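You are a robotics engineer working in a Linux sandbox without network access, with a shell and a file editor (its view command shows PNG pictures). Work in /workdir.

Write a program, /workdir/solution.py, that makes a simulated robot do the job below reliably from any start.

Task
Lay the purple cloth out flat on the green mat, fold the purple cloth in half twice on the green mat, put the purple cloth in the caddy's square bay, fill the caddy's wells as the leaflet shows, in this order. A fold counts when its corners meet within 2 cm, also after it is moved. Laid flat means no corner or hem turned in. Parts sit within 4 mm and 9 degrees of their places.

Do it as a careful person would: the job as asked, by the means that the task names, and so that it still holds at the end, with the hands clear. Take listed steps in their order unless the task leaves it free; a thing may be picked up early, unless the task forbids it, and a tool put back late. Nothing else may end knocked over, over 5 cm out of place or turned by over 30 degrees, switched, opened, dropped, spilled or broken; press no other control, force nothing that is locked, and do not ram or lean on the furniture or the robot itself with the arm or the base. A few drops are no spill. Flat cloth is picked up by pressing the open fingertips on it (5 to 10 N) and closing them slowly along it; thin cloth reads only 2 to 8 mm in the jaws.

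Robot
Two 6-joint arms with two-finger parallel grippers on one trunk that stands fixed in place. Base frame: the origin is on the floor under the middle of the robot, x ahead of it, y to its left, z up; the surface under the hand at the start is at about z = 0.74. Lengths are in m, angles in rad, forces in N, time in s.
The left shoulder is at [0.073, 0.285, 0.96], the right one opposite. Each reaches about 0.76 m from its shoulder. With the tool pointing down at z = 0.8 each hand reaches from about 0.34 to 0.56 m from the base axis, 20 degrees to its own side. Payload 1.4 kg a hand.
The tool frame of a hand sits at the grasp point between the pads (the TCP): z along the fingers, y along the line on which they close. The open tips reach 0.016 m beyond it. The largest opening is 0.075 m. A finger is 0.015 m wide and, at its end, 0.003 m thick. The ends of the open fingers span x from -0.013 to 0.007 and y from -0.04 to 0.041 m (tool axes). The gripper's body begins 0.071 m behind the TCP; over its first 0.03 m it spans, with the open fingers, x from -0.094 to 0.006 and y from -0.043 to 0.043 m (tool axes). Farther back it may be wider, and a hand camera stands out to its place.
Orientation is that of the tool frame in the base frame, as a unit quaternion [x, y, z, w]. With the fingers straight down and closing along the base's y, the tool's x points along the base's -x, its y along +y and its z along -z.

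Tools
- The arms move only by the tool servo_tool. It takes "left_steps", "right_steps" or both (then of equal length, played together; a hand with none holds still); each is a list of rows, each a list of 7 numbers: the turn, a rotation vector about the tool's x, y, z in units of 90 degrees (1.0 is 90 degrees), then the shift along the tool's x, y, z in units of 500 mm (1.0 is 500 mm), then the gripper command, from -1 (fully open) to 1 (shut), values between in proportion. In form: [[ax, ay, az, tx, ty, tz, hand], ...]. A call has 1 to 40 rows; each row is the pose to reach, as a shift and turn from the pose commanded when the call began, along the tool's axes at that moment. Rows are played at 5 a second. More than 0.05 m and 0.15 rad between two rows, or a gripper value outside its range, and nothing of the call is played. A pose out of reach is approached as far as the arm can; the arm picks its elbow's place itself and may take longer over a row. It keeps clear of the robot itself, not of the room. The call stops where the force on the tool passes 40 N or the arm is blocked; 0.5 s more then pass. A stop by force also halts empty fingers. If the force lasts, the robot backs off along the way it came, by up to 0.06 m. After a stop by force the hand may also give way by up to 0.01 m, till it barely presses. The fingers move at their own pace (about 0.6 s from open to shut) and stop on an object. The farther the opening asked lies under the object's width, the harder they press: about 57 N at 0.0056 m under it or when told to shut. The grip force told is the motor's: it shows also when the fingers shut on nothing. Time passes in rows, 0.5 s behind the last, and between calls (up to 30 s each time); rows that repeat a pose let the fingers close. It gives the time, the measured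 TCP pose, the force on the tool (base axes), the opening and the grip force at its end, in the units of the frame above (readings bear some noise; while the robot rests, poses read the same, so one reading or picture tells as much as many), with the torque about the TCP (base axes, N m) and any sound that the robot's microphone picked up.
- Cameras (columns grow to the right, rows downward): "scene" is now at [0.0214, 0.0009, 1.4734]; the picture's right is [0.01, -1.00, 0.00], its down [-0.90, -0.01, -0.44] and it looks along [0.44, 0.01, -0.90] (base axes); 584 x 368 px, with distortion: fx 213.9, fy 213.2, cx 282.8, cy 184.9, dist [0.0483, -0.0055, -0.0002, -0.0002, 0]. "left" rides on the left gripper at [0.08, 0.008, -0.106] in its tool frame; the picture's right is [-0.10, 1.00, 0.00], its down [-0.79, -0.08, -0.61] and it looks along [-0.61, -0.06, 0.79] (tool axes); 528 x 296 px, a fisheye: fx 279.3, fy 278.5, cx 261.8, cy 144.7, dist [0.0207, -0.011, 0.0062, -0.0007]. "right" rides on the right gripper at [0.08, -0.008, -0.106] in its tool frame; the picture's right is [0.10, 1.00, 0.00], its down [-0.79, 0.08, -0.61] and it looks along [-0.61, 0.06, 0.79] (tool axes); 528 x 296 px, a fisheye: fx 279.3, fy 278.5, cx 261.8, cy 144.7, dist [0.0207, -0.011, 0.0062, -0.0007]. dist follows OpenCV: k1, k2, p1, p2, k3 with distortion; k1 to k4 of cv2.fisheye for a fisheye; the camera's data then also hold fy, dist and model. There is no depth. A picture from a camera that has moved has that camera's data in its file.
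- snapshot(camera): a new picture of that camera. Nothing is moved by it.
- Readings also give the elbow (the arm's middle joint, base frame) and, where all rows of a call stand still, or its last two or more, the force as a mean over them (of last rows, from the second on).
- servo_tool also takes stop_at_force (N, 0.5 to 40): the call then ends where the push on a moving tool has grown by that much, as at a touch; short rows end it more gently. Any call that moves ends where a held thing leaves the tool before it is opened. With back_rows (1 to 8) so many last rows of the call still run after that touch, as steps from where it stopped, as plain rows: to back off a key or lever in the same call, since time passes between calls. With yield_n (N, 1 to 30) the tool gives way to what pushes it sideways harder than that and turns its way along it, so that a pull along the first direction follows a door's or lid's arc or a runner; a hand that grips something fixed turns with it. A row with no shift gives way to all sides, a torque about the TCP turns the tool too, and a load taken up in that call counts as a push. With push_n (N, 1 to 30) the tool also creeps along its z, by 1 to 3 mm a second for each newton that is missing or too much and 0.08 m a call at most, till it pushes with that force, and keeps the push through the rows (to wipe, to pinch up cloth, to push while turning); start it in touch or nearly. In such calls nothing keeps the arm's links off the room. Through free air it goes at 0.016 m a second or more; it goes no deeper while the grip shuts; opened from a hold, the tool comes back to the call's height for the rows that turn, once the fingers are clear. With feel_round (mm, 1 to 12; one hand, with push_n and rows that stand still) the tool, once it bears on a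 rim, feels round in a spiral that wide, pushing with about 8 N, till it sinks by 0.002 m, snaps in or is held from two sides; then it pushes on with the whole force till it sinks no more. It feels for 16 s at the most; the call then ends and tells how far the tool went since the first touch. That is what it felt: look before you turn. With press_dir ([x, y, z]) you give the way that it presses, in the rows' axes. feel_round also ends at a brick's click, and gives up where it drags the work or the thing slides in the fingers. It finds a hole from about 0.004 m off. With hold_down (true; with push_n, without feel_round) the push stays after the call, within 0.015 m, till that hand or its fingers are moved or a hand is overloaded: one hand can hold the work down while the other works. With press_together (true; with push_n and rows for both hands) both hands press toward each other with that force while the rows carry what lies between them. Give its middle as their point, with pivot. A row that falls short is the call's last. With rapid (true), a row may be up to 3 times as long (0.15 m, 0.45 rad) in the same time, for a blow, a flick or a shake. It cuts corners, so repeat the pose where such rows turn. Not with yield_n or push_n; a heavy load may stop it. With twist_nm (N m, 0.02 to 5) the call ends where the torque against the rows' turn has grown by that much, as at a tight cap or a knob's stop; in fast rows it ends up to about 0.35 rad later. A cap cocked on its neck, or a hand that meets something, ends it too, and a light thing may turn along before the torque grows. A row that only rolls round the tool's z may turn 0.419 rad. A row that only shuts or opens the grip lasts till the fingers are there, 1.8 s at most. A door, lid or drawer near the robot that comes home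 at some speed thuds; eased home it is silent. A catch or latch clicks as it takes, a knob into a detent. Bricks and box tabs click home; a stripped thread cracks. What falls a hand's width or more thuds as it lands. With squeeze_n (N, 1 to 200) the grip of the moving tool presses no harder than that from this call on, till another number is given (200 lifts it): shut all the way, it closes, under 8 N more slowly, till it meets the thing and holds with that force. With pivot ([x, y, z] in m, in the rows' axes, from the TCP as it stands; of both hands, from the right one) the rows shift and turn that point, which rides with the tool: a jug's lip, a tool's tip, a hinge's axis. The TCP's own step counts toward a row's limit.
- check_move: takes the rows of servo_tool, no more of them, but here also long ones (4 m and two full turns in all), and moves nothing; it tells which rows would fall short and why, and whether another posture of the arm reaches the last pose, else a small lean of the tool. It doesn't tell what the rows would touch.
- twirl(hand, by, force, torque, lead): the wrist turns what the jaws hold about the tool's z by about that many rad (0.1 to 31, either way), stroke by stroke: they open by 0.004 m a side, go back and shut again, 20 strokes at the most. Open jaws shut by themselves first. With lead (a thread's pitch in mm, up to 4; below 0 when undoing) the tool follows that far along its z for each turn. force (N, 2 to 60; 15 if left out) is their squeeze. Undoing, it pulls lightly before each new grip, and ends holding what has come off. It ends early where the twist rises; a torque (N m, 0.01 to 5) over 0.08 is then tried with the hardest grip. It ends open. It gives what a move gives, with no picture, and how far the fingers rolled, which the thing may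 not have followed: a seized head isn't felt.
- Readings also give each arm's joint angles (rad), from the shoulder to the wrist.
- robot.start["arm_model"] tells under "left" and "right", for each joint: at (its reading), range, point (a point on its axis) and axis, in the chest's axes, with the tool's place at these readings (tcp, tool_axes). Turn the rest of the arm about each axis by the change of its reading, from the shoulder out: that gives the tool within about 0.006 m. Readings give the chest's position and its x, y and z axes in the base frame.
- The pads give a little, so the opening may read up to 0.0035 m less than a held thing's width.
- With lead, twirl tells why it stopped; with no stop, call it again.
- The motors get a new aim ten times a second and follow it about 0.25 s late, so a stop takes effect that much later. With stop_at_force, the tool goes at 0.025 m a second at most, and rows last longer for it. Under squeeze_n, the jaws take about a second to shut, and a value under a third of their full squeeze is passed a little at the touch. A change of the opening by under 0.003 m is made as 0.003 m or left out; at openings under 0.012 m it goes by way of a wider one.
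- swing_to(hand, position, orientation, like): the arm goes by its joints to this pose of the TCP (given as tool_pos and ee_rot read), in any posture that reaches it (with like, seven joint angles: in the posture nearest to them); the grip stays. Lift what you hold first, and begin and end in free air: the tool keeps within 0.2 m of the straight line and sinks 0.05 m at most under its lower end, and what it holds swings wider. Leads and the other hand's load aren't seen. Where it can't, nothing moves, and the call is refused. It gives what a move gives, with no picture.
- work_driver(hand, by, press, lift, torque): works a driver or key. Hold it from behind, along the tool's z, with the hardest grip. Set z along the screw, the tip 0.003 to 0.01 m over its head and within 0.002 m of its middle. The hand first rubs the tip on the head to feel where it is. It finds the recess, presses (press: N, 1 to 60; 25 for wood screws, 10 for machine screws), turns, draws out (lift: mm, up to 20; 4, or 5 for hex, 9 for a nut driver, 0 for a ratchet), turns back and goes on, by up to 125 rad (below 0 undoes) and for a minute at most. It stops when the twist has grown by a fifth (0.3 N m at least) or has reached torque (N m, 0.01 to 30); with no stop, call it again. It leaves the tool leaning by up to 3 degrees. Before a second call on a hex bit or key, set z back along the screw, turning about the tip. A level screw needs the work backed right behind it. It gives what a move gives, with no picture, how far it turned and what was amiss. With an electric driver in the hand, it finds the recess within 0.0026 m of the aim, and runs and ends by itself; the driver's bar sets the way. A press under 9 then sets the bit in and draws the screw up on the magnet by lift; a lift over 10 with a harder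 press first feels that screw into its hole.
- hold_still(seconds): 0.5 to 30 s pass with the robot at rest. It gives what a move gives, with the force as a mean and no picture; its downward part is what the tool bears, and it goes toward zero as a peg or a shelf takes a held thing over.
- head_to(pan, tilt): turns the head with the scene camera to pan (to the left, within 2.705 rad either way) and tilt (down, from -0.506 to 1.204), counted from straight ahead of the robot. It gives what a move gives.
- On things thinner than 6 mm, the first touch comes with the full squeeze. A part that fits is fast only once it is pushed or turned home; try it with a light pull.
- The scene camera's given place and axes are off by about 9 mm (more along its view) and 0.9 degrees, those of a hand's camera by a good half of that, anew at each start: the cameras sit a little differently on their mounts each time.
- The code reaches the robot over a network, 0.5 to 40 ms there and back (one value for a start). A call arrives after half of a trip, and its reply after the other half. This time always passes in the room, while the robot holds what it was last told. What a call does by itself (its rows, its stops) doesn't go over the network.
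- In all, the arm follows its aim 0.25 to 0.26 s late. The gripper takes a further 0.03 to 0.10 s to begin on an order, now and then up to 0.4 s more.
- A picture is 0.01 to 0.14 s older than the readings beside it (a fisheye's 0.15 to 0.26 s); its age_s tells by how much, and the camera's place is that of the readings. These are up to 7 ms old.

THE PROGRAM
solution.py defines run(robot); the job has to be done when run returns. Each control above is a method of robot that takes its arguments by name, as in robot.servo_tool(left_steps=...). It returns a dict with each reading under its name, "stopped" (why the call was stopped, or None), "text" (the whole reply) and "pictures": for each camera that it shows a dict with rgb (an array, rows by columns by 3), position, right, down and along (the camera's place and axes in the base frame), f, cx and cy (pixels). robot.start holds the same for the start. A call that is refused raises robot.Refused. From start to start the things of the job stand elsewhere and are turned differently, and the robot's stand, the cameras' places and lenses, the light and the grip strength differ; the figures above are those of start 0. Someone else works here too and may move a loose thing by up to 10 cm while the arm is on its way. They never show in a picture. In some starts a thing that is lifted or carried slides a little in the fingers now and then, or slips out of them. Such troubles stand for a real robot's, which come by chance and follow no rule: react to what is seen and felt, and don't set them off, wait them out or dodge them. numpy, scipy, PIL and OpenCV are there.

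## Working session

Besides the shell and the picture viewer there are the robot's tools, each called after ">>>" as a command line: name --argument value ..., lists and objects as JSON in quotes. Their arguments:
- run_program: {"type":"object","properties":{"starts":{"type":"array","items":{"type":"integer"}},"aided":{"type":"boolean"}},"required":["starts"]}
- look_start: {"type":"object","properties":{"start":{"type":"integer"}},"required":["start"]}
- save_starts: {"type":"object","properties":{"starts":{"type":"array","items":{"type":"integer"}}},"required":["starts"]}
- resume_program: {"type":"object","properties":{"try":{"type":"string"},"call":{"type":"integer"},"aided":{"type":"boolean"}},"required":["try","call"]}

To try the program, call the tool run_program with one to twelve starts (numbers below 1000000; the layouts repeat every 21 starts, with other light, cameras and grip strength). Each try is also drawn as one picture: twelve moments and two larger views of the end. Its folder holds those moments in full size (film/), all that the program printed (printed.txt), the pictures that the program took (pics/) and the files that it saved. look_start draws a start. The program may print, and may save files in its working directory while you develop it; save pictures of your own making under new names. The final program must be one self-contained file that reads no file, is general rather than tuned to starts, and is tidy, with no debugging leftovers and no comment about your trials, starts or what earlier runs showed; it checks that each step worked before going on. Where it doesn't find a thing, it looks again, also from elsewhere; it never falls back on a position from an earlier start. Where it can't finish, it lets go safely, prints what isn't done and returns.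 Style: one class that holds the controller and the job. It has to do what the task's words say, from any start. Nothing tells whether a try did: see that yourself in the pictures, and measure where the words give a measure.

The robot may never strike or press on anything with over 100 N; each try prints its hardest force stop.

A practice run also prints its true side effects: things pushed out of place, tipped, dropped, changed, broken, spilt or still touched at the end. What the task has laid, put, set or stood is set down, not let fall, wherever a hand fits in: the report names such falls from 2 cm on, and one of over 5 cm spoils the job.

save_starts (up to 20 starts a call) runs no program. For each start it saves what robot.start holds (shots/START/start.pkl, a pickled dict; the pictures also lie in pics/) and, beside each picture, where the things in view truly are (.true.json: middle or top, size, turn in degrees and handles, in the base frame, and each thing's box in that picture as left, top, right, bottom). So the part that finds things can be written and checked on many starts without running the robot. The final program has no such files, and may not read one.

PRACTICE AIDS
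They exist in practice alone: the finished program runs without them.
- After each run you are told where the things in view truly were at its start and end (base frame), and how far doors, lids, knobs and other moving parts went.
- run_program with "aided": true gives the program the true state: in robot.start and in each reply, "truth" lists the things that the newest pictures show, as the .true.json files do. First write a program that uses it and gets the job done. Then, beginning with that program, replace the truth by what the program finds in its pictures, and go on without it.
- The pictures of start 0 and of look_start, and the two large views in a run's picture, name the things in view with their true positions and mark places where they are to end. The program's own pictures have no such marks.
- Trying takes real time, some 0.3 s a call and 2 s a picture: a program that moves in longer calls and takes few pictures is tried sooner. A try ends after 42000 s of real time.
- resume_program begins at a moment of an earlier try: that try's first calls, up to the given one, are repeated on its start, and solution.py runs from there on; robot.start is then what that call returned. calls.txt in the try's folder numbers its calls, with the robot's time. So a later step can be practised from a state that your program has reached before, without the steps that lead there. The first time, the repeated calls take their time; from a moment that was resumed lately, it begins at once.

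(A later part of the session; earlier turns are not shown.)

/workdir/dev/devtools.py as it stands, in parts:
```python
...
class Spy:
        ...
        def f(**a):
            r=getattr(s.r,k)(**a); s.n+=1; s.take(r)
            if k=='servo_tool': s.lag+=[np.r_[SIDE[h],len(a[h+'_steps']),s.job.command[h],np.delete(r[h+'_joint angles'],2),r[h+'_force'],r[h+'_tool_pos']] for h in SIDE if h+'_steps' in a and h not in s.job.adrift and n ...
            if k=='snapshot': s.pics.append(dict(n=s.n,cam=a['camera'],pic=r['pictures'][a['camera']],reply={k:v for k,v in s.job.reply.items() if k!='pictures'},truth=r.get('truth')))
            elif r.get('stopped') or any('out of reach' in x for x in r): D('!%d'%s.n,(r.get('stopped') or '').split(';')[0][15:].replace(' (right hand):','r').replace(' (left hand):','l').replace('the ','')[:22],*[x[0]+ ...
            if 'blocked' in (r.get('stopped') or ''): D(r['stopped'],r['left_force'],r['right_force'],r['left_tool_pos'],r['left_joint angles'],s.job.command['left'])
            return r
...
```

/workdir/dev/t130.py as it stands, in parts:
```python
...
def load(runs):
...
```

>>> run_program --starts '[716,717,718,719,721,722,723,724,728,729,731,733]' --aided true

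```text
start 716: the program ran to its end; ended at 292 s after 178 calls; force stops 0; side effects: none; picture: runs/232_start716/film.png
truly, at the start (base frame, m): purple cloth middle [0.501, 0.01, 0.749], its own corners [[0.594, -0.045, 0.762], [0.322, 0.05, 0.766], [0.378, 0.042, 0.748], [0.668, 0.048, 0.743]], 43% lying open; green mat top [0.548, 0.301, 0.741], turned -89.0 degrees; caddy's square bay top [0.585, -0.177, 0.745], turned -89.0 degrees; wax tin middle [0.412, -0.128, 0.76], turned -57.0 degrees; chrome paste tin middle [0.372, -0.392, 0.76], turned -126.0 degrees; alloy polish bottle middle [0.427, -0.319, 0.782], turned -61.0 degrees; touch-up paint bottle middle [0.361, -0.295, 0.77], turned 110.0 degrees; visor spray bottle middle [0.364, -0.221, 0.785], turned -42.0 degrees; saddle soap bottle middle [0.31, -0.083, 0.78], turned 64.0 degrees; spoke brush middle [0.422, -0.212, 0.777], turned 42.0 degrees; caddy middle [0.586, -0.238, 0.755], turned -89.0 degrees
truly, at the end (base frame, m):

start 717: the program ran to its end; ended at 290 s after 190 calls; force stops 0; side effects: none; picture: runs/232_start717/film.png
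truly, at the start (base frame, m): purple cloth middle [0.547, 0.027, 0.749], its own corners [[0.631, -0.041, 0.762], [0.375, 0.091, 0.766], [0.43, 0.075, 0.748], [0.718, 0.041, 0.743]], 43% lying open; green mat top [0.633, 0.309, 0.741], turned -97.0 degrees; caddy's square bay top [0.605, -0.17, 0.745], turned -97.0 degrees; wax tin middle [0.457, -0.186, 0.76], turned -97.0 degrees; chrome paste tin middle [0.376, -0.358, 0.76], turned -109.0 degrees; alloy polish bottle middle [0.419, -0.284, 0.782], turned -168.0 degrees; touch-up paint bottle middle [0.451, -0.083, 0.77], turned -45.0 degrees; visor spray bottle middle [0.367, -0.117, 0.785], turned 2.0 degrees; saddle soap bottle middle [0.354, -0.186, 0.78], turned 33.0 degrees; spoke brush middle [0.329, -0.271, 0.777], turned 82.0 degrees; caddy middle [0.598, -0.231, 0.755], turned -97.0 degrees
truly, at the end (base frame, m):

start 718: the program ran to its end; ended at 307 s after 188 calls; force stops 0; side effects: none; picture: runs/232_start718/film.png
truly, at the start (base frame, m): purple cloth middle [0.485, 0.067, 0.749], its own corners [[0.561, -0.01, 0.762], [0.322, 0.151, 0.766], [0.375, 0.129, 0.748], [0.656, 0.061, 0.743]], 43% lying open; green mat top [0.604, 0.336, 0.741], turned -104.0 degrees; caddy's square bay top [0.519, -0.136, 0.745], turned -104.0 degrees; wax tin middle [0.35, -0.135, 0.76], turned 37.0 degrees; chrome paste tin middle [0.296, -0.302, 0.76], turned -45.0 degrees; alloy polish bottle middle [0.336, -0.237, 0.782], turned -118.0 degrees; touch-up paint bottle middle [0.283, -0.121, 0.77], turned 80.0 degrees; visor spray bottle middle [0.225, -0.309, 0.785], turned 80.0 degrees; saddle soap bottle middle [0.289, -0.025, 0.78], turned -131.0 degrees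; spoke brush middle [0.202, -0.25, 0.777], turned 137.0 degrees; caddy middle [0.504, -0.195, 0.755], turned -104.0 degrees; polishing kit leaflet middle [0.752, -0.222, 0.873], turned -105.0 degrees
truly, at the end (base frame, m):

start 719: the program ran to its end; ended at 309 s after 181 calls; force stops 0; side effects: none; picture: runs/232_start719/film.png
truly, at the start (base frame, m): purple cloth middle [0.496, 0.03, 0.749], its own corners [[0.598, -0.005, 0.762], [0.313, 0.033, 0.766], [0.369, 0.037, 0.748], [0.652, 0.101, 0.743]], 43% lying open; green mat top [0.483, 0.324, 0.741], turned -77.0 degrees; caddy's square bay top [0.617, -0.136, 0.745], turned -77.0 degrees; wax tin middle [0.435, -0.325, 0.76], turned 78.0 degrees; chrome paste tin middle [0.519, -0.397, 0.76], turned 119.0 degrees; alloy polish bottle middle [0.332, -0.085, 0.782], turned -128.0 degrees; touch-up paint bottle middle [0.457, -0.171, 0.77], turned 120.0 degrees; visor spray bottle middle [0.402, -0.161, 0.785], turned -155.0 degrees; saddle soap bottle middle [0.453, -0.089, 0.78], turned -150.0 degrees; spoke brush middle [0.43, -0.229, 0.777], turned -91.0 degrees
truly, at the end (base frame, m):

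start 721: the program ran to its end; ended at 327 s after 202 calls; force stops 0; side effects: none; picture: runs/232_start721/film.png
truly, at the start (base frame, m): purple cloth middle [0.459, 0.081, 0.749], its own corners [[0.562, 0.047, 0.762], [0.276, 0.082, 0.766], [0.332, 0.086, 0.748], [0.614, 0.154, 0.743]], 43% lying open; green mat top [0.442, 0.375, 0.741], turned -77.0 degrees; caddy's square bay top [0.582, -0.084, 0.745], turned -77.0 degrees; wax tin middle [0.43, -0.119, 0.76], turned -78.0 degrees; chrome paste tin middle [0.496, -0.331, 0.76], turned -81.0 degrees; alloy polish bottle middle [0.392, -0.057, 0.782], turned 8.0 degrees; touch-up paint bottle middle [0.318, -0.111, 0.77], turned 51.0 degrees; visor spray bottle middle [0.422, -0.281, 0.785], turned -30.0 degrees; saddle soap bottle middle [0.37, -0.153, 0.78], turned 107.0 degrees; spoke brush middle [0.39, -0.361, 0.777], turned -106.0 degrees; caddy middle [0.596, -0.143, 0.755], turned -77.0 degrees
truly, at the end (base frame, m):

start 722: the program ran to its end; ended at 303 s after 174 calls; force stops 0; side effects: none; picture: runs/232_start722/film.png
truly, at the start (base frame, m): purple cloth middle [0.429, 0.107, 0.749], its own corners [[0.517, 0.046, 0.762], [0.253, 0.159, 0.766], [0.308, 0.148, 0.748], [0.598, 0.133, 0.743]], 43% lying open; green mat top [0.495, 0.394, 0.741], turned -93.0 degrees; caddy's square bay top [0.5, -0.085, 0.745], turned -93.0 degrees; wax tin middle [0.306, -0.125, 0.76], turned 164.0 degrees; chrome paste tin middle [0.352, -0.001, 0.76], turned 111.0 degrees; alloy polish bottle middle [0.244, -0.031, 0.782], turned 36.0 degrees; touch-up paint bottle middle [0.243, -0.194, 0.77], turned -21.0 degrees; visor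 spray bottle middle [0.348, -0.193, 0.785], turned 21.0 degrees; saddle soap bottle middle [0.261, -0.256, 0.78], turned -136.0 degrees; spoke brush middle [0.338, -0.313, 0.777], turned -81.0 degrees; caddy middle [0.496, -0.146, 0.755], turned -93.0 degrees
truly, at the end (base frame, m):

start 723: the program ran to its end; ended at 316 s after 197 calls; force stops 0; side effects: none; picture: runs/232_start723/film.png
truly, at the start (base frame, m): purple cloth middle [0.444, 0.077, 0.749], its own corners [[0.552, 0.077, 0.762], [0.27, 0.02, 0.766], [0.322, 0.042, 0.748], [0.568, 0.195, 0.743]], 43% lying open; green mat top [0.335, 0.351, 0.741], turned -58.0 degrees; caddy's square bay top [0.612, -0.041, 0.745], turned -58.0 degrees; wax tin middle [0.456, -0.142, 0.76], turned 160.0 degrees; chrome paste tin middle [0.543, -0.28, 0.76], turned -63.0 degrees; alloy polish bottle middle [0.486, -0.214, 0.782], turned 154.0 degrees; touch-up paint bottle middle [0.546, -0.206, 0.77], turned -146.0 degrees; visor spray bottle middle [0.487, -0.337, 0.785], turned -43.0 degrees; saddle soap bottle middle [0.374, -0.101, 0.78], turned -163.0 degrees; spoke brush middle [0.415, -0.217, 0.777], turned 168.0 degrees
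truly, at the end (base frame, m):

start 724: the program ran to its end; ended at 297 s after 179 calls; force stops 0; side effects: none; picture: runs/232_start724/film.png
truly, at the start (base frame, m): purple cloth middle [0.482, 0.069, 0.749], its own corners [[0.571, 0.008, 0.762], [0.306, 0.12, 0.766], [0.362, 0.109, 0.748], [0.652, 0.096, 0.743]], 43% lying open; green mat top [0.548, 0.356, 0.741], turned -93.0 degrees; caddy's square bay top [0.554, -0.123, 0.745], turned -93.0 degrees; wax tin middle [0.314, -0.125, 0.76], turned -27.0 degrees; chrome paste tin middle [0.35, -0.248, 0.76], turned -39.0 degrees; alloy polish bottle middle [0.312, -0.05, 0.782], turned 32.0 degrees; touch-up paint bottle middle [0.354, -0.328, 0.77], turned 153.0 degrees; visor spray bottle middle [0.404, -0.327, 0.785], turned -62.0 degrees; saddle soap bottle middle [0.417, -0.05, 0.78], turned 150.0 degrees; spoke brush middle [0.394, -0.154, 0.777], turned 117.0 degrees; caddy middle [0.551, -0.184, 0.755], turned -93.0 degrees; polishing kit leaflet middle [0.779, -0.16, 0.873], turned -96.0 degrees
truly, at the end (base frame, m):

start 728: the program ran to its end; ended at 288 s after 176 calls; force stops 0; side effects: none; picture: runs/232_start728/film.png
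truly, at the start (base frame, m): purple cloth middle [0.511, 0.047, 0.749], its own corners [[0.604, -0.008, 0.762], [0.332, 0.086, 0.766], [0.388, 0.079, 0.748], [0.678, 0.085, 0.743]], 43% lying open; green mat top [0.557, 0.338, 0.741], turned -89.0 degrees; caddy's square bay top [0.596, -0.14, 0.745], turned -89.0 degrees; wax tin middle [0.418, -0.08, 0.76], turned -17.0 degrees; chrome paste tin middle [0.442, -0.241, 0.76], turned 85.0 degrees; alloy polish bottle middle [0.447, -0.323, 0.782], turned -72.0 degrees; touch-up paint bottle middle [0.341, -0.212, 0.77], turned 87.0 degrees; visor spray bottle middle [0.353, -0.359, 0.785], turned 80.0 degrees; saddle soap bottle middle [0.401, -0.165, 0.78], turned -20.0 degrees; spoke brush middle [0.331, -0.023, 0.777], turned 53.0 degrees; caddy middle [0.597, -0.201, 0.755], turned -89.0 degrees
truly, at the end (base frame, m):

start 729: the program ran to its end; ended at 300 s after 182 calls; force stops 0; side effects: none; picture: runs/232_start729/film.png
truly, at the start (base frame, m): purple cloth middle [0.52, 0.054, 0.749], its own corners [[0.604, -0.013, 0.762], [0.348, 0.118, 0.766], [0.402, 0.103, 0.748], [0.69, 0.069, 0.743]], 43% lying open; green mat top [0.606, 0.336, 0.741], turned -97.0 degrees; caddy's square bay top [0.577, -0.143, 0.745], turned -97.0 degrees; wax tin middle [0.334, -0.17, 0.76], turned -175.0 degrees; chrome paste tin middle [0.393, -0.343, 0.76], turned -31.0 degrees; alloy polish bottle middle [0.401, -0.262, 0.782], turned 119.0 degrees; touch-up paint bottle middle [0.326, -0.303, 0.77], turned -99.0 degrees; visor spray bottle middle [0.313, -0.243, 0.785], turned 140.0 degrees; saddle soap bottle middle [0.358, -0.074, 0.78], turned 42.0 degrees; spoke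 brush middle [0.417, -0.145, 0.777], turned -44.0 degrees
truly, at the end (base frame, m):

start 731: the program ran to its end; ended at 315 s after 185 calls; force stops 0; side effects: none; picture: runs/232_start731/film.png
truly, at the start (base frame, m): purple cloth middle [0.489, 0.094, 0.749], its own corners [[0.573, 0.027, 0.762], [0.317, 0.157, 0.766], [0.371, 0.142, 0.748], [0.659, 0.109, 0.743]], 43% lying open; green mat top [0.574, 0.376, 0.741], turned -97.0 degrees; caddy's square bay top [0.547, -0.103, 0.745], turned -97.0 degrees; wax tin middle [0.394, -0.046, 0.76], turned 115.0 degrees; chrome paste tin middle [0.305, -0.214, 0.76], turned 105.0 degrees; alloy polish bottle middle [0.362, -0.145, 0.782], turned 16.0 degrees; touch-up paint bottle middle [0.297, -0.124, 0.77], turned 53.0 degrees; visor spray bottle middle [0.376, -0.301, 0.785], turned -156.0 degrees; saddle soap bottle middle [0.306, -0.041, 0.78], turned -69.0 degrees; spoke brush middle [0.387, -0.239, 0.777], turned -69.0 degrees; caddy middle [0.54, -0.163, 0.755], turned -97.0 degrees
truly, at the end (base frame, m):

start 733: the program ran to its end; ended at 330 s after 196 calls; force stops 0; side effects: none; picture: runs/232_start733/film.png
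truly, at the start (base frame, m): purple cloth middle [0.477, 0.059, 0.749], its own corners [[0.584, 0.065, 0.762], [0.306, -0.009, 0.766], [0.357, 0.016, 0.748], [0.594, 0.184, 0.743]], 43% lying open; green mat top [0.352, 0.326, 0.741], turned -55.0 degrees; caddy's square bay top [0.651, -0.049, 0.745], turned -55.0 degrees; wax tin middle [0.549, -0.165, 0.76], turned -64.0 degrees; chrome paste tin middle [0.569, -0.356, 0.76], turned 127.0 degrees; alloy polish bottle middle [0.506, -0.255, 0.782], turned -2.0 degrees; touch-up paint bottle middle [0.423, -0.13, 0.77], turned 67.0 degrees; visor spray bottle middle [0.578, -0.227, 0.785], turned 84.0 degrees; saddle soap bottle middle [0.474, -0.201, 0.78], turned 53.0 degrees; spoke brush middle [0.474, -0.079, 0.777], turned 132.0 degrees
truly, at the end (base frame, m):
```

```bash
cd /workdir && python3 dev/t130.py 232 v
```

```text
717 3 140 | 7.0 155.0 7.2 | 0 15 3 10 | 6 4 2 11 2 8 11 | -3 11 1 10 -6 3 11
718 4 145 | 4.7 155.2 4.2 | 4 10 1 8 | 6 2 1 4 2 -8 12 | -2 -1 1 7 -3 -12 19
721 7 145 | 6.8 150.3 1.4 | -3 10 -7 3 | 0 21 -4 6 -2 7 21 | -4 26 -4 12 -2 13 26
728 14 145 | 6.8 148.2 6.0 | 4 14 -4 7 | 11 6 -6 7 7 8 17 | 0 -1 -6 10 -5 -2 13
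724 10 150 | 6.4 152.8 9.3 | 2 17 -1 10 | 9 7 -2 11 12 10 16 | -5 1 -4 12 -4 5 13
722 8 150 | 6.8 155.1 5.2 | 10 14 -2 8 | 11 10 4 7 3 11 15 | 1 21 -1 13 -6 18 21
731 17 150 | 7.2 155.9 9.2 | 1 16 -1 8 | 9 10 -2 8 3 7 13 | -7 3 -5 7 -9 -1 9
716 2 150 | 5.0 157.2 7.1 | -1 17 0 10 | 2 6 4 9 9 3 10 | 3 5 6 4 11 -3 11
729 15 155 | 8.5 164.1 6.4 | 2 11 -8 5 | 3 -4 -5 -1 -3 -11 11 | -3 -1 -5 -3 -8 -14 16
719 5 155 | 6.8 150.5 7.8 | 5 18 3 8 | 8 10 3 12 3 12 13 | -2 1 0 11 -6 -1 13
723 9 160 | 6.2 148.8 2.9 | 9 12 -1 7 | 10 3 -1 9 8 5 13 | 2 1 -1 11 3 2 11
733 19 165 | 6.7 153.5 8.8 | -3 16 3 12 | -4 11 6 16 8 18 20 | -10 8 4 12 0 12 15
notow 0 f1 [nan nan nan nan] [nan nan nan nan]
 mat [nan nan nan nan nan nan nan] [nan nan nan nan nan nan nan]
 bay [nan nan nan nan nan nan nan] [nan nan nan nan nan nan nan]
 inc [nan nan nan nan nan nan nan] [nan nan nan nan nan nan nan]
tow 12 f1 [ 2.5 14.2 -1.2  8. ] [4.  2.7 3.5 2.3]
 mat [ 5.9  7.2  0.   8.2  4.3  5.8 14.3] [4.6 5.9 3.7 4.1 4.3 7.8 3.4]
 bay [-2.5  6.2 -1.2  8.8 -2.9  1.7 14.8] [3.6 8.6 3.6 4.4 5.3 9.1 4.7]
 inc [-8.4 -1.  -1.2  0.6 -7.2 -4.2  0.5] [4.3 6.  1.8 3.4 4.8 5.5 4.1]/workdir/dev/t130.py:17: RuntimeWarning: Mean of empty slice.
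  Y=X[s]; print(n,len(Y),'f1',Y[:,7:11].mean(0),Y[:,7:11].std(0)); print(' mat',Y[:,11:18].mean(0),Y[:,11:18].std(0)); print(' bay',Y[:,18:].mean(0),Y[:,18:].std(0)); print(' inc',(Y[:,18:]-Y[:,11:18]).mean(0),(Y[:,18:]-Y[:,11:18]).std(0))
numpy/_core/_methods.py:136: RuntimeWarning: invalid value encountered in divide
  ret = um.true_divide(
numpy/_core/_methods.py:222: RuntimeWarning: Degrees of freedom <= 0 for slice
  ret = _var(a, axis=axis, dtype=dtype, out=out, ddof=ddof,
numpy/_core/_methods.py:180: RuntimeWarning: invalid value encountered in divide
  arrmean = um.true_divide(arrmean, div, out=arrmean,
numpy/_core/_methods.py:211: RuntimeWarning: invalid value encountered in divide
  ret = um.true_divide(
```

```bash
cd /workdir && cat dev/t130.py; echo ------; cat dev/t139.py; echo ------; cat dev/t142.py; echo ------; cat dev/t144.py
```

```text
import glob,re,sys,numpy as np
np.set_printoptions(precision=1,suppress=True,linewidth=200)
def load(runs):
    X=[]
    for r in runs:
      for d in sorted(glob.glob('/workdir/runs/%s_*/dbg.txt'%r)):
        t=open(d).read().split('PARTS')[0]; s=int(d.split('start')[1].split('/')[0])
        k=re.findall(r'w(\S+)\n(?:tow(\d+).*\n)?K c5=(\S+) sur=(\S+) fix=(\S+)',t); m=re.findall(r'^@\d+ A(\S+)/(\S+) B(\S+)/(\S+) D(\S+)/(\S+) M(\d+)',t,re.M)
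        f=re.findall(r'^@\d+ A(\S+)/(\S+) B(\S+)/(\S+)$',t,re.M)
        if len(k)==1 and len(m)>1: X.append([int(r),s,s%21,float(k[0][1] or 0),float(k[0][0]),*map(float,k[0][2:4]),*map(float,f[-1]),*map(float,m[0]),*map(float,m[-1])])
    return np.array(X)
if __name__=='__main__':
    X=load(sys.argv[1].split(','))
    if len(sys.argv)>2:
        for x in X[np.argsort(X[:,3])]: print(*x[1:4].astype(int),'|',*x[4:7],'|',*x[7:11].astype(int),'|',*x[11:18].astype(int),'|',*x[18:].astype(int))
    for n,s in (('notow',X[:,3]==0),('tow',X[:,3]>0)):
        Y=X[s]; print(n,len(Y),'f1',Y[:,7:11].mean(0),Y[:,7:11].std(0)); print(' mat',Y[:,11:18].mean(0),Y[:,11:18].std(0)); print(' bay',Y[:,18:].mean(0),Y[:,18:].std(0)); print(' inc',(Y[:,18:]-Y[:,11:18]).mean(0),(Y[:,18:]-Y[:,11:18]).std(0))
------
import sys,glob,pickle,cv2,numpy as np,re
exec(''.join(open(f).read() for f in sorted(glob.glob('/workdir/src/p[012]*.py'))))
np.set_printoptions(precision=2,suppress=True,linewidth=200)
R=[]
for r in sys.argv[1].split(','):
 for d in sorted(glob.glob('/workdir/runs/%s_*'%r)):
  try: L=pickle.load(open(d+'/log.pkl','rb'))
  except Exception: continue
  E=[e for e in L if e.get('tag')=='Xc2']
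  if len(E)<2: continue
  t=open(d+'/dbg.txt').read().split('PARTS')[0]; s=int(d.split('start')[1]); w=float(re.findall(r'^w(\S+)$',t,re.M)[-1].split('/')[0]); pt=re.findall(r'^r(-?\d\.\d)$',t,re.M)
  cad=E[1]['caddy']; bay=np.r_[place(at_height(BAY_MIDDLE,0),cad)[:2],cad[2]]; row=dict(run=int(r),s=s,L=s%21,w=w,lean=float(pt[-1]) if pt else 0,dist=distance('right',bay))
  for k,e in zip('01',E):
    v=make_view(e['pic']); v.pose=e['pose']; sh=cloth_shape(v,e['mat'],np.arange(-.36,.36,.002),np.arange(-.72,.4,.002),.758); f,z,c=cloth_box(sh,bay[2]); c=local(c,bay)
    P=1e3*local([x for x in e['truth'] if x['name']=='purple cloth'][0]['own_corners'],bay); row['P'+k]=P
    row['x'+k],row['y'+k]=1e3*local(at_height(f,0),bay)[:2]; row['yaw'+k]=np.degrees(f[2]-bay[2]); row['sx'+k],row['sy'+k]=1e3*z; row['e'+k]=np.degrees(heading(c[3]-c[0]))
    row['top'+k]=1e3*[x for x in e['truth'] if x['name']=='purple cloth'][0]['top_z']-740
    A,B,C,Dd=P[:,:2]
    for n,q in (('B',B-C),('AD',A-Dd),('m',(A+Dd-B-C)/2)): row[n+'x'+k],row[n+'y'+k]=q
  for n in 'Bx By ADx ADy mx my yaw'.split(): row['i'+n]=row[n+'1']-row[n+'0']
  k=re.findall(r'w(\S+)\n(?:tow(\d+).*\n)?K c5=(\S+) sur=(\S+) fix=(\S+)',t)
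  if len(k)!=1: continue
  row.update(ws=float(k[0][0]),tow=float(k[0][1] or 0),c5=float(k[0][2]),sur=float(k[0][3]),myaw=np.degrees(e['mat'][2]))
  Cw=place(row['P0'][2]/1e3,bay); row.update(dl=1e3*distance('left',Cw),bl=np.degrees(bearing('left',Cw)-bay[2]),br=np.degrees(bearing('right',bay)-bay[2])); row['dist']*=1e3
  f=re.findall(r'^@\d+ A(\S+)/(\S+) B(\S+)/(\S+)$',t,re.M)[-1]; row.update(zip(('fAx','fAy','fBx','fBy'),map(float,f)))
  for k in '01': row['sum'+k]=row['By'+k]+row['ADy'+k]; row['M'+k]=cdist(row['P'+k][:,:2],row['P'+k][:,:2]).max()
  R.append(row)
pickle.dump(R,open('stow.pkl','wb'))
------
import pickle,numpy as np,sys
from scipy.optimize import minimize
np.set_printoptions(precision=1,suppress=True,linewidth=200)
R=[r for r in pickle.load(open('stow.pkl','rb')) if r['w']>7]; g=lambda k:np.array([r[k] for r in R],float); print(len(R))
f=g('fBy'); W=np.maximum(g('M0'),g('M1'))
for a,b in ((0,4),(5,6),(7,8),(9,10),(11,17)):
    s=(f>=a)&(f<=b); print(a,b,s.sum(),*['%s %.1f±%.1f'%(k,g(k)[s].mean(),g(k)[s].std()) for k in 'M0 M1 By0 ADy0 my0 my1 ADx0 mx0'.split()],(W[s]>20).sum())
N='Bx By ADx ADy mx my'.split(); Z=np.array([g(n+k) for k in '01' for n in N]).T
def back(c):
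    B,d,m=c[:,0:2],c[:,2:4],c[:,4:6]; P=np.stack([m+B/2+d/2,B,m+B/2-d/2,0*B],1); return np.linalg.norm(P[:,:,None]-P[:,None],axis=-1).max((1,2))
rng=np.random.default_rng(0)
for name,s in (('all',f>-9),('tow',g('tow')>100),('near',(g('tow')<100)&(g('dist')<500)),('far',(g('tow')<100)&(g('dist')>500))):
    Y=Z[s].copy(); old=g('run')[s]<220; mv=g('tow')[s]-110
    Y[:,[4,10]]+=(old*.028*mv)[:,None]; Y[:,[5,11]]+=(old*.036*mv)[:,None]
    S=rng.multivariate_normal(Y.mean(0),np.cov(Y.T),30000)
    def p(u):
        d=np.array([u[0],u[1],u[2],-u[1],u[3],u[4]]); a=np.maximum(back(S[:,:6]+d),back(S[:,6:]+d)); return 100*np.mean(1/(1+np.exp(-(a-20)*3)))
    o=minimize(p,np.zeros(5),method='Powell',options=dict(xtol=.1,ftol=1e-3)); print(name,s.sum(),'fBy %.1f'%f[s].mean(),Y.mean(0),Y.std(0),'%.1f -> %.1f'%(p(np.zeros(5)),o.fun),'Bx By ADx mx my',o.x)
------
import pickle,numpy as np,sys
np.set_printoptions(precision=3,suppress=True,linewidth=200)
R=[r for r in pickle.load(open('stow.pkl','rb')) if r['w']>7]
for r in R:
    if r['run']<220:
        for k in '01': r['mx'+k]+=.028*(r['tow']-110); r['my'+k]+=.036*(r['tow']-110)
    r['new']=r['run']>=225
g=lambda k:np.array([r[k] for r in R],float); print(len(R))
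for K in (['tow','dist','sur','ws','c5','new'],['tow','dist','sur']):
  X=np.c_[np.ones(len(R)),np.array([g(k)-g(k).mean() for k in K]).T]; print(K,[round(g(k).mean(),1) for k in K])
  for t in 'mx0 mx1 my0 my1 ADx0 ADx1 Bx0 sum0 sum1 yaw1 x1 y1'.split():
    b=np.linalg.lstsq(X,g(t),rcond=None)[0]; e=(g(t)-X@b).std(); se=e*np.sqrt(np.diag(np.linalg.inv(X.T@X))); print(t,'%.1f sd %.1f->%.1f'%(b[0],g(t).std(),e),*['%s %.3f(%.1f)'%x for x in zip(K,b[1:],(b/se)[1:])])
```

```bash
cd /workdir && ls -d runs/2[0-3]* | sed 's/_start.*//' | sort | uniq -c | tr '\n' ' '; echo; python3 dev/t139.py 225,226,230,231,232 && cat > dev/t150.py <<'EOF'
import pickle,numpy as np,sys
from scipy.optimize import minimize
np.set_printoptions(precision=3,suppress=True,linewidth=200)
R=[r for r in pickle.load(open('stow.pkl','rb')) if r['w']>6.8]
for r in R:
    if r['run']<220: a=np.zeros(2)
    elif r['run']<=230: a=np.array([.028,.036])*(r['tow']-110)
    elif r['run']==231: a=np.array([.02,.032])*(r['dist']-565)
    else: a=np.array([.02,.032])*(r['dist']-565+.45*r['tow'])
    r['ax'],r['ay']=a
    for k in '01': r['mx'+k]-=a[0]; r['my'+k]-=a[1]
g=lambda k:np.array([r[k] for r in R],float); print(len(R))
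for K in (['tow','dist','sur','ws','c5'],['tow','dist']):
  X=np.c_[np.ones(len(R)),np.array([g(k)-g(k).mean() for k in K]).T]; print(K,[round(g(k).mean(),1) for k in K])
  for t in 'mx0 mx1 my0 my1 sum0 sum1'.split():
    b=np.linalg.lstsq(X,g(t),rcond=None)[0]; e=(g(t)-X@b).std(); se=e*np.sqrt(np.diag(np.linalg.inv(X.T@X))); print(t,'%.1f sd %.1f->%.1f'%(b[0],g(t).std(),e),*['%s %.3f(%.1f)'%x for x in zip(K,b[1:],(b/se)[1:])])
N='Bx By ADx ADy mx my'.split(); Z=np.array([g(n+k) for k in '01' for n in N]).T
def back(c):
    B,d,m=c[:,0:2],c[:,2:4],c[:,4:6]; P=np.stack([m+B/2+d/2,B,m+B/2-d/2,0*B],1); return np.linalg.norm(P[:,:,None]-P[:,None],axis=-1).max((1,2))
rng=np.random.default_rng(0)
np.set_printoptions(precision=1)
for name,s in (('tow',g('tow')>100),('tow near',(g('tow')>100)&(g('dist')<570)),('tow far',(g('tow')>100)&(g('dist')>=570)),('notow',(g('tow')<100))):
    Y=Z[s].copy()
    S=rng.multivariate_normal(Y.mean(0),np.cov(Y.T),30000)
    def p(u,S=S):
        d=np.array([0,0,0,0,u[0],u[1]]); a=np.maximum(back(S[:,:6]+d),back(S[:,6:]+d)); return 100*np.mean(1/(1+np.exp(-(a-20)*1)))
    o=minimize(p,np.zeros(2),method='Powell',options=dict(xtol=.1,ftol=1e-3)); o2=minimize(lambda u:p(u,Y),o.x,method='Powell')
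    print(name,s.sum(),'dist %.0f tow %.0f'%(g('dist')[s].mean(),g('tow')[s].mean()),Y.mean(0),Y.std(0),'%.1f -> %.1f'%(p(np.zeros(2)),o.fun),o.x,'| emp %.1f -> %.1f'%(p(np.zeros(2),Y),o2.fun),o2.x)
EOF
python3 dev/t150.py
```

```text
     10 runs/200       6 runs/201      12 runs/202      12 runs/203      12 runs/204       8 runs/205      12 runs/206       1 runs/207      12 runs/208       1 runs/209      12 runs/210      12 runs/211      12 runs/212      12 runs/213      12 runs/214      12 runs/215      12 runs/216      12 runs/217      12 runs/218      12 runs/219      12 runs/220      12 runs/221      12 runs/222      12 runs/223      12 runs/224      12 runs/225      12 runs/226       1 runs/227       1 runs/228       1 runs/229      12 runs/230      12 runs/231      12 runs/232 
59
['tow', 'dist', 'sur', 'ws', 'c5'] [np.float64(86.1), np.float64(523.1), np.float64(5.8), np.float64(6.6), np.float64(155.0)]
mx0 3.5 sd 3.9->3.8 tow 0.002(0.2) dist -0.011(-1.1) sur -0.104(-0.5) ws -0.609(-1.2) c5 -0.080(-0.5)
mx1 -1.3 sd 4.7->4.1 tow -0.007(-0.8) dist -0.018(-1.7) sur -0.525(-2.4) ws -0.674(-1.2) c5 0.273(1.7)
my0 1.2 sd 3.8->3.4 tow -0.007(-0.9) dist -0.022(-2.5) sur 0.420(2.3) ws 0.194(0.4) c5 -0.237(-1.8)
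my1 1.4 sd 7.3->6.1 tow -0.014(-1.0) dist -0.055(-3.5) sur -0.244(-0.7) ws 0.623(0.7) c5 0.182(0.8)
sum0 12.5 sd 4.5->3.8 tow -0.020(-2.4) dist -0.012(-1.3) sur -0.482(-2.3) ws -0.365(-0.7) c5 0.104(0.7)
sum1 14.7 sd 4.6->3.9 tow -0.004(-0.5) dist -0.020(-2.0) sur -0.760(-3.6) ws -0.580(-1.1) c5 0.145(0.9)
['tow', 'dist'] [np.float64(86.1), np.float64(523.1)]
mx0 3.5 sd 3.9->3.8 tow -0.001(-0.1) dist -0.010(-1.0)
mx1 -1.3 sd 4.7->4.3 tow -0.012(-1.3) dist -0.020(-1.9)
my0 1.2 sd 3.8->3.6 tow -0.005(-0.7) dist -0.019(-2.1)
my1 1.4 sd 7.3->6.2 tow -0.011(-0.9) dist -0.059(-3.8)
sum0 12.5 sd 4.5->4.0 tow -0.022(-2.6) dist -0.014(-1.4)
sum1 14.7 sd 4.6->4.3 tow -0.006(-0.7) dist -0.024(-2.2)
tow 31 dist 550 tow 150 [-0.1  7.9  1.5  2.9  3.4  0.1 -0.5  7.5  0.4  6.3 -2.7 -1.4] [3.9 3.8 6.9 6.4 4.7 3.9 4.1 4.9 6.3 6.6 4.7 7.2] 25.2 -> 25.1 [0.4 0.2] | emp 21.8 -> 20.6 [ 2.  -1.1]
tow near 23 dist 530 tow 147 [-1.3  6.8  1.9  3.9  4.5 -0.2 -1.6  6.4  1.   7.4 -2.  -1.7] [2.8 3.3 6.4 6.1 4.3 3.8 3.3 5.1 6.3 6.6 4.6 7.2] 24.7 -> 24.6 [-0.1  0.5] | emp 19.1 -> 18.4 [ 0.8 -1.4]
tow far 8 dist 605 tow 156 [ 3.1 10.9  0.4  0.1  0.3  1.2  2.4 10.6 -1.1  3.2 -4.5 -0.6] [4.6 3.5 8.  6.4 4.4 4.  4.6 2.2 5.9 5.3 4.7 7.1] 31.8 -> 29.3 [ 3.  -0.8] | emp 29.3 -> 18.6 [ 6.2 -1. ]
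notow 28 dist 494 tow 16 [-0.4  7.6  1.8  6.8  3.6  2.5  0.1  7.4 -2.7  8.2  0.3  4.4] [2.6 3.2 5.4 5.  2.7 3.3 2.7 5.  4.6 5.  4.1 6.1] 21.0 -> 14.1 [-0.7 -4.5] | emp 19.6 -> 9.7 [-0.4 -3.9]
```

```bash
cd /workdir && python3 dev/t139.py 220,221,222,223,224,225,226,230,231,232 && cat > dev/t151.py <<'EOF'
import pickle,numpy as np,sys,itertools
np.set_printoptions(precision=3,suppress=True,linewidth=200)
R=[r for r in pickle.load(open('stow.pkl','rb')) if r['w']>6.8]
for r in R:
    if r['run']<220: a=np.zeros(2)
    elif r['run']<=230: a=np.array([.028,.036])*(r['tow']-110)
    elif r['run']==231: a=np.array([.02,.032])*(r['dist']-565)
    else: a=np.array([.02,.032])*(r['dist']-565+.45*r['tow'])
    for k in '01': r['mx'+k]-=a[0]; r['my'+k]-=a[1]; r['dif'+k]=r['By'+k]-r['ADy'+k]
for name,RR in (('tow',[r for r in R if r['tow']>100]),('notow',[r for r in R if r['tow']<100])):
  g=lambda k:np.array([r[k] for r in RR],float); n=len(RR); print(name,n)
  L=g('L'); F='dist myaw dl bl br tow sur c5 ws w x0 y0 yaw0 sx0 sy0'.split()
  for t in 'fBx fBy fAx fAy Bx1 By1 ADx0 ADx1 dif1 mx0 mx1 my0 my1 imy imx'.split():
    y=g(t); within=np.sqrt(sum(((y[L==l]-y[L==l].mean())**2).sum() for l in set(L))/(n-len(set(L))))
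    c=sorted([(abs(np.corrcoef(g(k),y)[0,1]),k,np.corrcoef(g(k),y)[0,1]) for k in F],reverse=True)[:4]
    print(' %-5s %5.1f sd %.1f within %.1f'%(t,y.mean(),y.std(ddof=1),within),*['%s %.2f'%x[1:] for x in c])
EOF
python3 dev/t151.py
```

```text
tow 43
 fBx    -1.7 sd 3.5 within 3.1 sur 0.35 bl -0.33 sy0 -0.31 br -0.29
 fBy     7.3 sd 2.8 within 2.3 sur 0.86 sy0 -0.36 bl -0.36 br -0.34
 fAx     1.2 sd 6.1 within 6.3 dl -0.42 tow 0.37 yaw0 -0.29 sur -0.23
 fAy    12.8 sd 3.5 within 3.1 sur 0.89 bl -0.39 dist 0.37 br -0.35
 Bx1    -0.8 sd 3.8 within 3.3 bl -0.48 br -0.43 dist 0.41 myaw 0.38
 By1     7.1 sd 4.7 within 4.0 sur 0.38 sx0 -0.34 sy0 -0.30 c5 -0.29
 ADx0    1.3 sd 6.7 within 6.6 sur -0.33 sx0 0.32 dl -0.26 sy0 0.18
 ADx1   -0.2 sd 6.0 within 6.1 sx0 0.39 sur -0.30 x0 -0.22 dist -0.17
 dif1    0.4 sd 10.4 within 9.1 sy0 -0.52 sur 0.52 sx0 -0.36 dist 0.27
 mx0     3.3 sd 4.7 within 4.3 bl 0.33 dist -0.31 br 0.30 w 0.29
 mx1    -2.5 sd 5.2 within 4.7 y0 -0.40 ws -0.36 sy0 0.30 sur -0.30
 my0     0.1 sd 3.6 within 3.4 sy0 0.32 sx0 -0.26 dl -0.25 sur 0.19
 my1    -1.1 sd 6.6 within 6.6 sy0 0.48 yaw0 -0.33 y0 -0.29 tow 0.19
 imy    -1.3 sd 5.0 within 5.3 sy0 0.41 yaw0 -0.34 y0 -0.29 c5 0.27
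 imx    -5.8 sd 4.4 within 4.5 yaw0 -0.28 x0 0.27 sy0 0.25 bl -0.23
notow 51
 fBx    -2.2 sd 2.4 within 2.1 bl -0.42 w -0.37 myaw 0.33 br -0.25
 fBy     8.8 sd 3.0 within 2.8 sur 0.94 sy0 -0.50 ws -0.37 c5 0.36
 fAx    -1.3 sd 2.6 within 2.6 ws 0.31 sx0 0.30 dl -0.20 c5 -0.19
 fAy    13.6 sd 2.7 within 2.6 sur 0.89 sy0 -0.38 c5 0.33 ws -0.23
 Bx1     0.1 sd 3.8 within 3.3 bl -0.36 sx0 0.33 yaw0 0.31 myaw 0.24
 By1     7.5 sd 5.0 within 5.2 sur 0.55 sy0 -0.37 ws -0.25 x0 0.14
 ADx0    2.1 sd 5.7 within 5.6 sy0 0.31 myaw -0.30 x0 -0.27 y0 0.26
 ADx1   -2.6 sd 4.7 within 4.5 sy0 0.40 sur -0.38 myaw -0.37 x0 -0.37
 dif1   -0.4 sd 9.7 within 10.0 sur 0.71 sy0 -0.53 ws -0.18 myaw 0.14
 mx0     3.8 sd 4.0 within 4.1 sx0 -0.42 c5 0.24 y0 0.22 tow -0.19
 mx1     0.6 sd 4.8 within 5.0 sx0 -0.32 c5 0.30 w 0.18 dist -0.17
 my0     2.1 sd 3.3 within 3.2 dist -0.35 ws 0.30 w -0.23 x0 0.21
 my1     3.6 sd 5.5 within 4.7 dist -0.58 sy0 0.36 myaw -0.33 ws 0.32
 imy     1.5 sd 3.6 within 3.1 dist -0.57 sy0 0.50 sur -0.39 myaw -0.37
 imx    -3.2 sd 3.4 within 3.1 br 0.32 y0 -0.23 dist -0.23 x0 0.20
```

```bash
cd /workdir && cat > dev/t152.py <<'EOF'
import pickle,numpy as np,sys
from scipy.optimize import minimize
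np.set_printoptions(precision=3,suppress=True,linewidth=200)
R=[r for r in pickle.load(open('stow.pkl','rb')) if r['w']>6.8]
for r in R:
    if r['run']<=230: a=np.array([.028,.036])*(r['tow']-110)
    elif r['run']==231: a=np.array([.02,.032])*(r['dist']-565)
    else: a=np.array([.02,.032])*(r['dist']-565+.45*r['tow'])
    for k in '01': r['mx'+k]-=a[0]; r['my'+k]-=a[1]
g=lambda k:np.array([r[k] for r in R],float); print(len(R))
N='Bx By ADx ADy mx my'.split(); Z=np.array([g(n+k) for k in '01' for n in N]).T
def back(c,adj=False):
    B,d,m=c[:,0:2],c[:,2:4],c[:,4:6]; P=np.stack([m+B/2+d/2,B,0*B,m+B/2-d/2],1)
    if adj: return np.linalg.norm(P-np.roll(P,1,1),axis=-1).max(1)
    return np.linalg.norm(P[:,:,None]-P[:,None],axis=-1).max((1,2))
def gaps(u,adj=False):
    s=g('dist')+u[0]*g('tow')-595; d=np.zeros((len(R),6)); d[:,4]=u[1]*s+u[2]; d[:,5]=u[3]*s+u[4]
    return np.maximum(back(Z[:,:6]+d,adj),back(Z[:,6:]+d,adj))
p=lambda u:100*np.mean(1/(1+np.exp(-(gaps(u)-20)*.7)))
for u in ([0,.02,.6,.032,.96],[.3,.01,0,.04,0],[.3,.01,1,.04,0],[.3,.01,0,.04,-1],[.3,.01,0,.04,1],[.15,.01,0,.04,0],[.15,0,0,.04,0]):
    print(u,'%.1f'%p(u),(gaps(u)>20).sum(),(gaps(u,True)>20).sum())
o=minimize(p,[.3,.01,0,.04,0],method='Powell'); print(o.x,o.fun)
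u=[.3,.01,0,.04,0]; G=gaps(u)
np.set_printoptions(precision=0)
for i in np.argsort(-G)[:20]: r=R[i]; print(r['run'],r['s'],r['L'],int(r['tow']),'%.0f'%G[i],'f',r['fAx'],r['fAy'],r['fBx'],r['fBy'],'sur',r['sur'],'ws',r['ws'],'c5',r['c5'],Z[i])
EOF
python3 dev/t152.py
```

```text
94
[0, 0.02, 0.6, 0.032, 0.96] 16.4 12 8
[0.3, 0.01, 0, 0.04, 0] 17.4 13 9
[0.3, 0.01, 1, 0.04, 0] 17.5 13 9
[0.3, 0.01, 0, 0.04, -1] 18.5 16 8
[0.3, 0.01, 0, 0.04, 1] 17.1 12 9
[0.15, 0.01, 0, 0.04, 0] 17.3 14 8
[0.15, 0, 0, 0.04, 0] 17.5 14 8
[ 0.088  0.011  0.969  0.025 -0.192] 16.07041419963235
226 666 15 145 32 f 4.0 7.0 -3.0 4.0 sur 2.4 ws 6.2 c5 156.0 [-2. -1.  8. 20.  4. -3. -4. -7. 17. 27. -5. -0.]
224 613 4 145 30 f 5.0 9.0 2.0 3.0 sur 1.6 ws 7.5 c5 150.7 [  3.   5.   6.   7.  -2.  -3.   3.   7.   6.  15. -14. -11.]
221 578 11 50 27 f -8.0 13.0 -2.0 11.0 sur 8.4 ws 4.3 c5 157.9 [-1. 12. 15.  4. 19. -0.  3. 12.  0.  2. 14.  1.]
231 695 2 145 25 f 2.0 14.0 -2.0 9.0 sur 7.6 ws 7.9 c5 152.6 [ -3.   9.  13.   8.   0.  -6.  -2.   4.   9.  12.  -7. -14.]
232 721 7 145 25 f -3.0 10.0 -7.0 3.0 sur 1.4 ws 6.8 c5 150.3 [-4.  6.  3. 14.  0.  8. -4. 11. -2. 13. -2. 11.]
231 708 15 150 24 f 0.0 11.0 -4.0 6.0 sur 4.7 ws 8.7 c5 159.0 [ -4.   6.  -4.   5.   5.  -4.  -5.   1.  -1.   8. -11. -16.]
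225 635 5 150 23 f 2.0 14.0 1.0 9.0 sur 6.0 ws 8.1 c5 152.9 [ 12.  13.  12.   5.  -8.  -1.  11.   6.   7.   5. -13.  -4.]
221 552 6 0 23 f -2.0 8.0 -5.0 5.0 sur 0.3 ws 8.0 c5 157.0 [-5.  5.  4. 22.  9.  2. -5.  5. -7. 19. 12.  6.]
230 691 19 170 22 f -2.0 23.0 3.0 14.0 sur 12.1 ws 6.8 c5 159.3 [ 4. 14. -5. -3.  0.  7.  8. 14. -7.  2. -2.  9.]
232 718 4 145 21 f 4.0 10.0 1.0 8.0 sur 4.2 ws 4.7 c5 155.2 [ 1.  4.  5. 10.  4. -4.  1.  7.  0. 10. -2. -9.]
230 683 11 0 21 f -5.0 11.0 -3.0 8.0 sur 4.7 ws 4.6 c5 156.5 [-3.  2.  7. 19.  7.  0. -1.  0.  3. 20.  3. -0.]
221 547 1 0 20 f 0.0 13.0 -1.0 8.0 sur 3.8 ws 6.6 c5 159.1 [-1.  8.  1. 20. 11.  1.  1.  1. -4. 16. 11.  5.]
226 650 20 0 20 f 0.0 9.0 -4.0 6.0 sur 2.2 ws 5.0 c5 152.5 [-2.  6. -1.  5.  7. -5. -4.  8. -2. 13.  1. -8.]
224 609 0 80 20 f -1.0 15.0 0.0 9.0 sur 6.5 ws 4.7 c5 155.2 [ 5.  4. -5.  4.  1. -5.  6.  4. -8. 17.  3. -5.]
230 684 12 0 20 f -1.0 13.0 -3.0 8.0 sur 3.2 ws 4.9 c5 155.0 [-2.  7.  2. 11.  1. -5. -1.  5.  7. 15. -5.  1.]
220 531 6 0 19 f 0.0 10.0 -6.0 3.0 sur 0.2 ws 8.8 c5 153.1 [-4.  4.  2. 10.  3. -5. -3. -0.  2. 15.  0.  0.]
224 610 1 0 19 f 2.0 14.0 1.0 9.0 sur 7.1 ws 6.5 c5 153.4 [11. 11. 12.  6. -0. -1. 11.  5.  8.  6. -6.  2.]
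224 621 12 0 19 f -4.0 20.0 -9.0 16.0 sur 13.6 ws 6.8 c5 160.1 [-6. 18. -0. -4.  3.  2. -5. 17. -9. -4.  3.  0.]
232 722 8 150 19 f 10.0 14.0 -2.0 8.0 sur 5.2 ws 6.8 c5 155.1 [ 4.  7.  8. -2.  5.  7. -2. 13.  7.  2. -1. 14.]
221 564 18 40 19 f -9.0 16.0 -6.0 12.0 sur 9.1 ws 6.7 c5 151.4 [ -5.  14. -11.  -3.   3.  -0.  -4.  17.  -9.  -1.  -5.  -3.]
```

```bash
cd /workdir && cp /tmp/p4_before232.py src/p4_cloth.py && cat >> dev/t152.py <<'EOF'
u=[0,.02,.6,.032,.96]; G=gaps(u); A=gaps(u,True); np.set_printoptions(precision=1)
for key in ('sur','fBy','fAy'):
  f=g(key); o=np.argsort(f); print(key,f.mean(),f.std(),'recent',f[g('run')>=225].mean(),'tow',f[(g('run')>=225)&(g('tow')>100)].mean(),'notow',f[(g('run')>=225)&(g('tow')<100)].mean())
  for s in np.array_split(o,6): print(' %.1f'%f[s].mean(),len(s),'G %.1f±%.1f'%(G[s].mean(),G[s].std()),(G[s]>20).sum(),'adj %.1f'%A[s].mean(),(A[s]>20).sum(),Z[s].mean(0))
EOF
python3 dev/t152.py | tail -21
```

```text
sur 5.6542553191489375 2.8938917657427012 recent 5.830508474576271 tow 5.661290322580646 notow 6.0178571428571415
 1.4 16 G 18.0±6.3 4 adj 15.6 3 [-2.   4.7  4.  10.6  4.   0.2 -1.9  4.7  1.6 12.6 -0.9  1. ]
 3.7 16 G 15.4±2.8 2 adj 13.9 1 [-0.8  5.9  2.1  9.7  4.7  0.9 -0.1  5.9 -1.3 10.7  2.6  3.1]
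 5.1 16 G 16.0±3.5 2 adj 15.0 2 [-1.7  6.6  2.   6.4  3.8  1.9 -1.   6.6 -0.6  8.  -0.8  3.4]
 6.5 16 G 14.6±3.8 1 adj 13.6 0 [ 0.3  7.5  1.8  2.8  2.   0.1  0.5  6.4 -1.1  6.  -2.2 -0.2]
 7.7 15 G 15.5±4.8 2 adj 14.0 2 [ 1.3  9.9  0.9  2.4  3.8  1.3  1.5  9.  -2.7  5.4 -1.   0.3]
 10.0 15 G 15.0±2.7 1 adj 14.7 0 [-0.4 12.6 -0.6 -0.5  3.   2.8 -0.9 11.8 -5.2  1.  -2.7  1.1]
fBy 8.085106382978724 2.970276777948283 recent 8.220338983050848 tow 7.774193548387097 notow 8.714285714285714
 3.8 16 G 18.1±6.3 4 adj 16.2 3 [-2.5  4.1  3.2 10.1  3.6 -0.1 -1.9  4.2  0.9 11.7 -1.2  0.9]
 6.2 16 G 15.9±3.2 1 adj 14.0 1 [-1.3  5.6  2.5  9.1  4.2  1.9 -0.7  5.6 -1.  10.6  1.2  4. ]
 7.4 16 G 14.9±3.0 2 adj 13.9 1 [-0.8  7.5  1.1  4.6  4.3  0.2 -1.   7.9 -1.4  7.2 -0.1  0.2]
 8.7 16 G 16.1±4.7 3 adj 14.5 2 [ 1.1  7.7  4.3  6.1  2.   0.7  0.8  5.5  1.1  8.7 -2.4  0.6]
 10.2 15 G 13.3±1.9 0 adj 12.2 0 [ 0.4  9.6  0.2  2.2  3.8  2.8  1.1  9.4 -3.7  4.2 -0.9  2.4]
 12.7 15 G 16.3±4.0 2 adj 15.7 1 [-0.3 12.8 -1.3 -0.8  3.3  1.7 -0.1 11.8 -5.4  1.3 -1.5  0.6]
fAy 13.212765957446809 3.073124200138908 recent 13.372881355932204 tow 13.193548387096774 notow 13.571428571428571
 8.8 16 G 17.5±6.1 3 adj 16.1 3 [-2.2  4.3  2.8 10.   4.5 -0.2 -1.4  4.   0.7 11.8  0.1  0.4]
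 11.2 16 G 16.5±4.6 4 adj 13.8 2 [-1.7  5.5  3.9  8.8  3.8  1.  -1.7  5.3 -0.1 10.4 -0.5  2.3]
 12.4 16 G 15.2±3.9 2 adj 14.3 2 [-2.2  8.   0.5  5.   4.8  1.5 -1.3  8.3 -2.7  6.5  0.9  2.8]
 14.0 16 G 16.2±4.1 2 adj 14.8 1 [ 1.1  8.1  4.7  6.8  2.2  1.   1.8  6.7  1.8  8.3 -1.9  1.7]
 15.3 15 G 14.2±2.8 0 adj 13.1 0 [-0.1  9.1 -1.6  0.6  4.   1.5 -0.2  8.7 -5.1  4.7 -0.8  0.3]
 17.9 15 G 15.0±2.6 1 adj 14.6 0 [ 1.8 12.1 -0.3  0.1  1.9  2.3  1.1 11.1 -4.   2.  -2.8  1. ]
```

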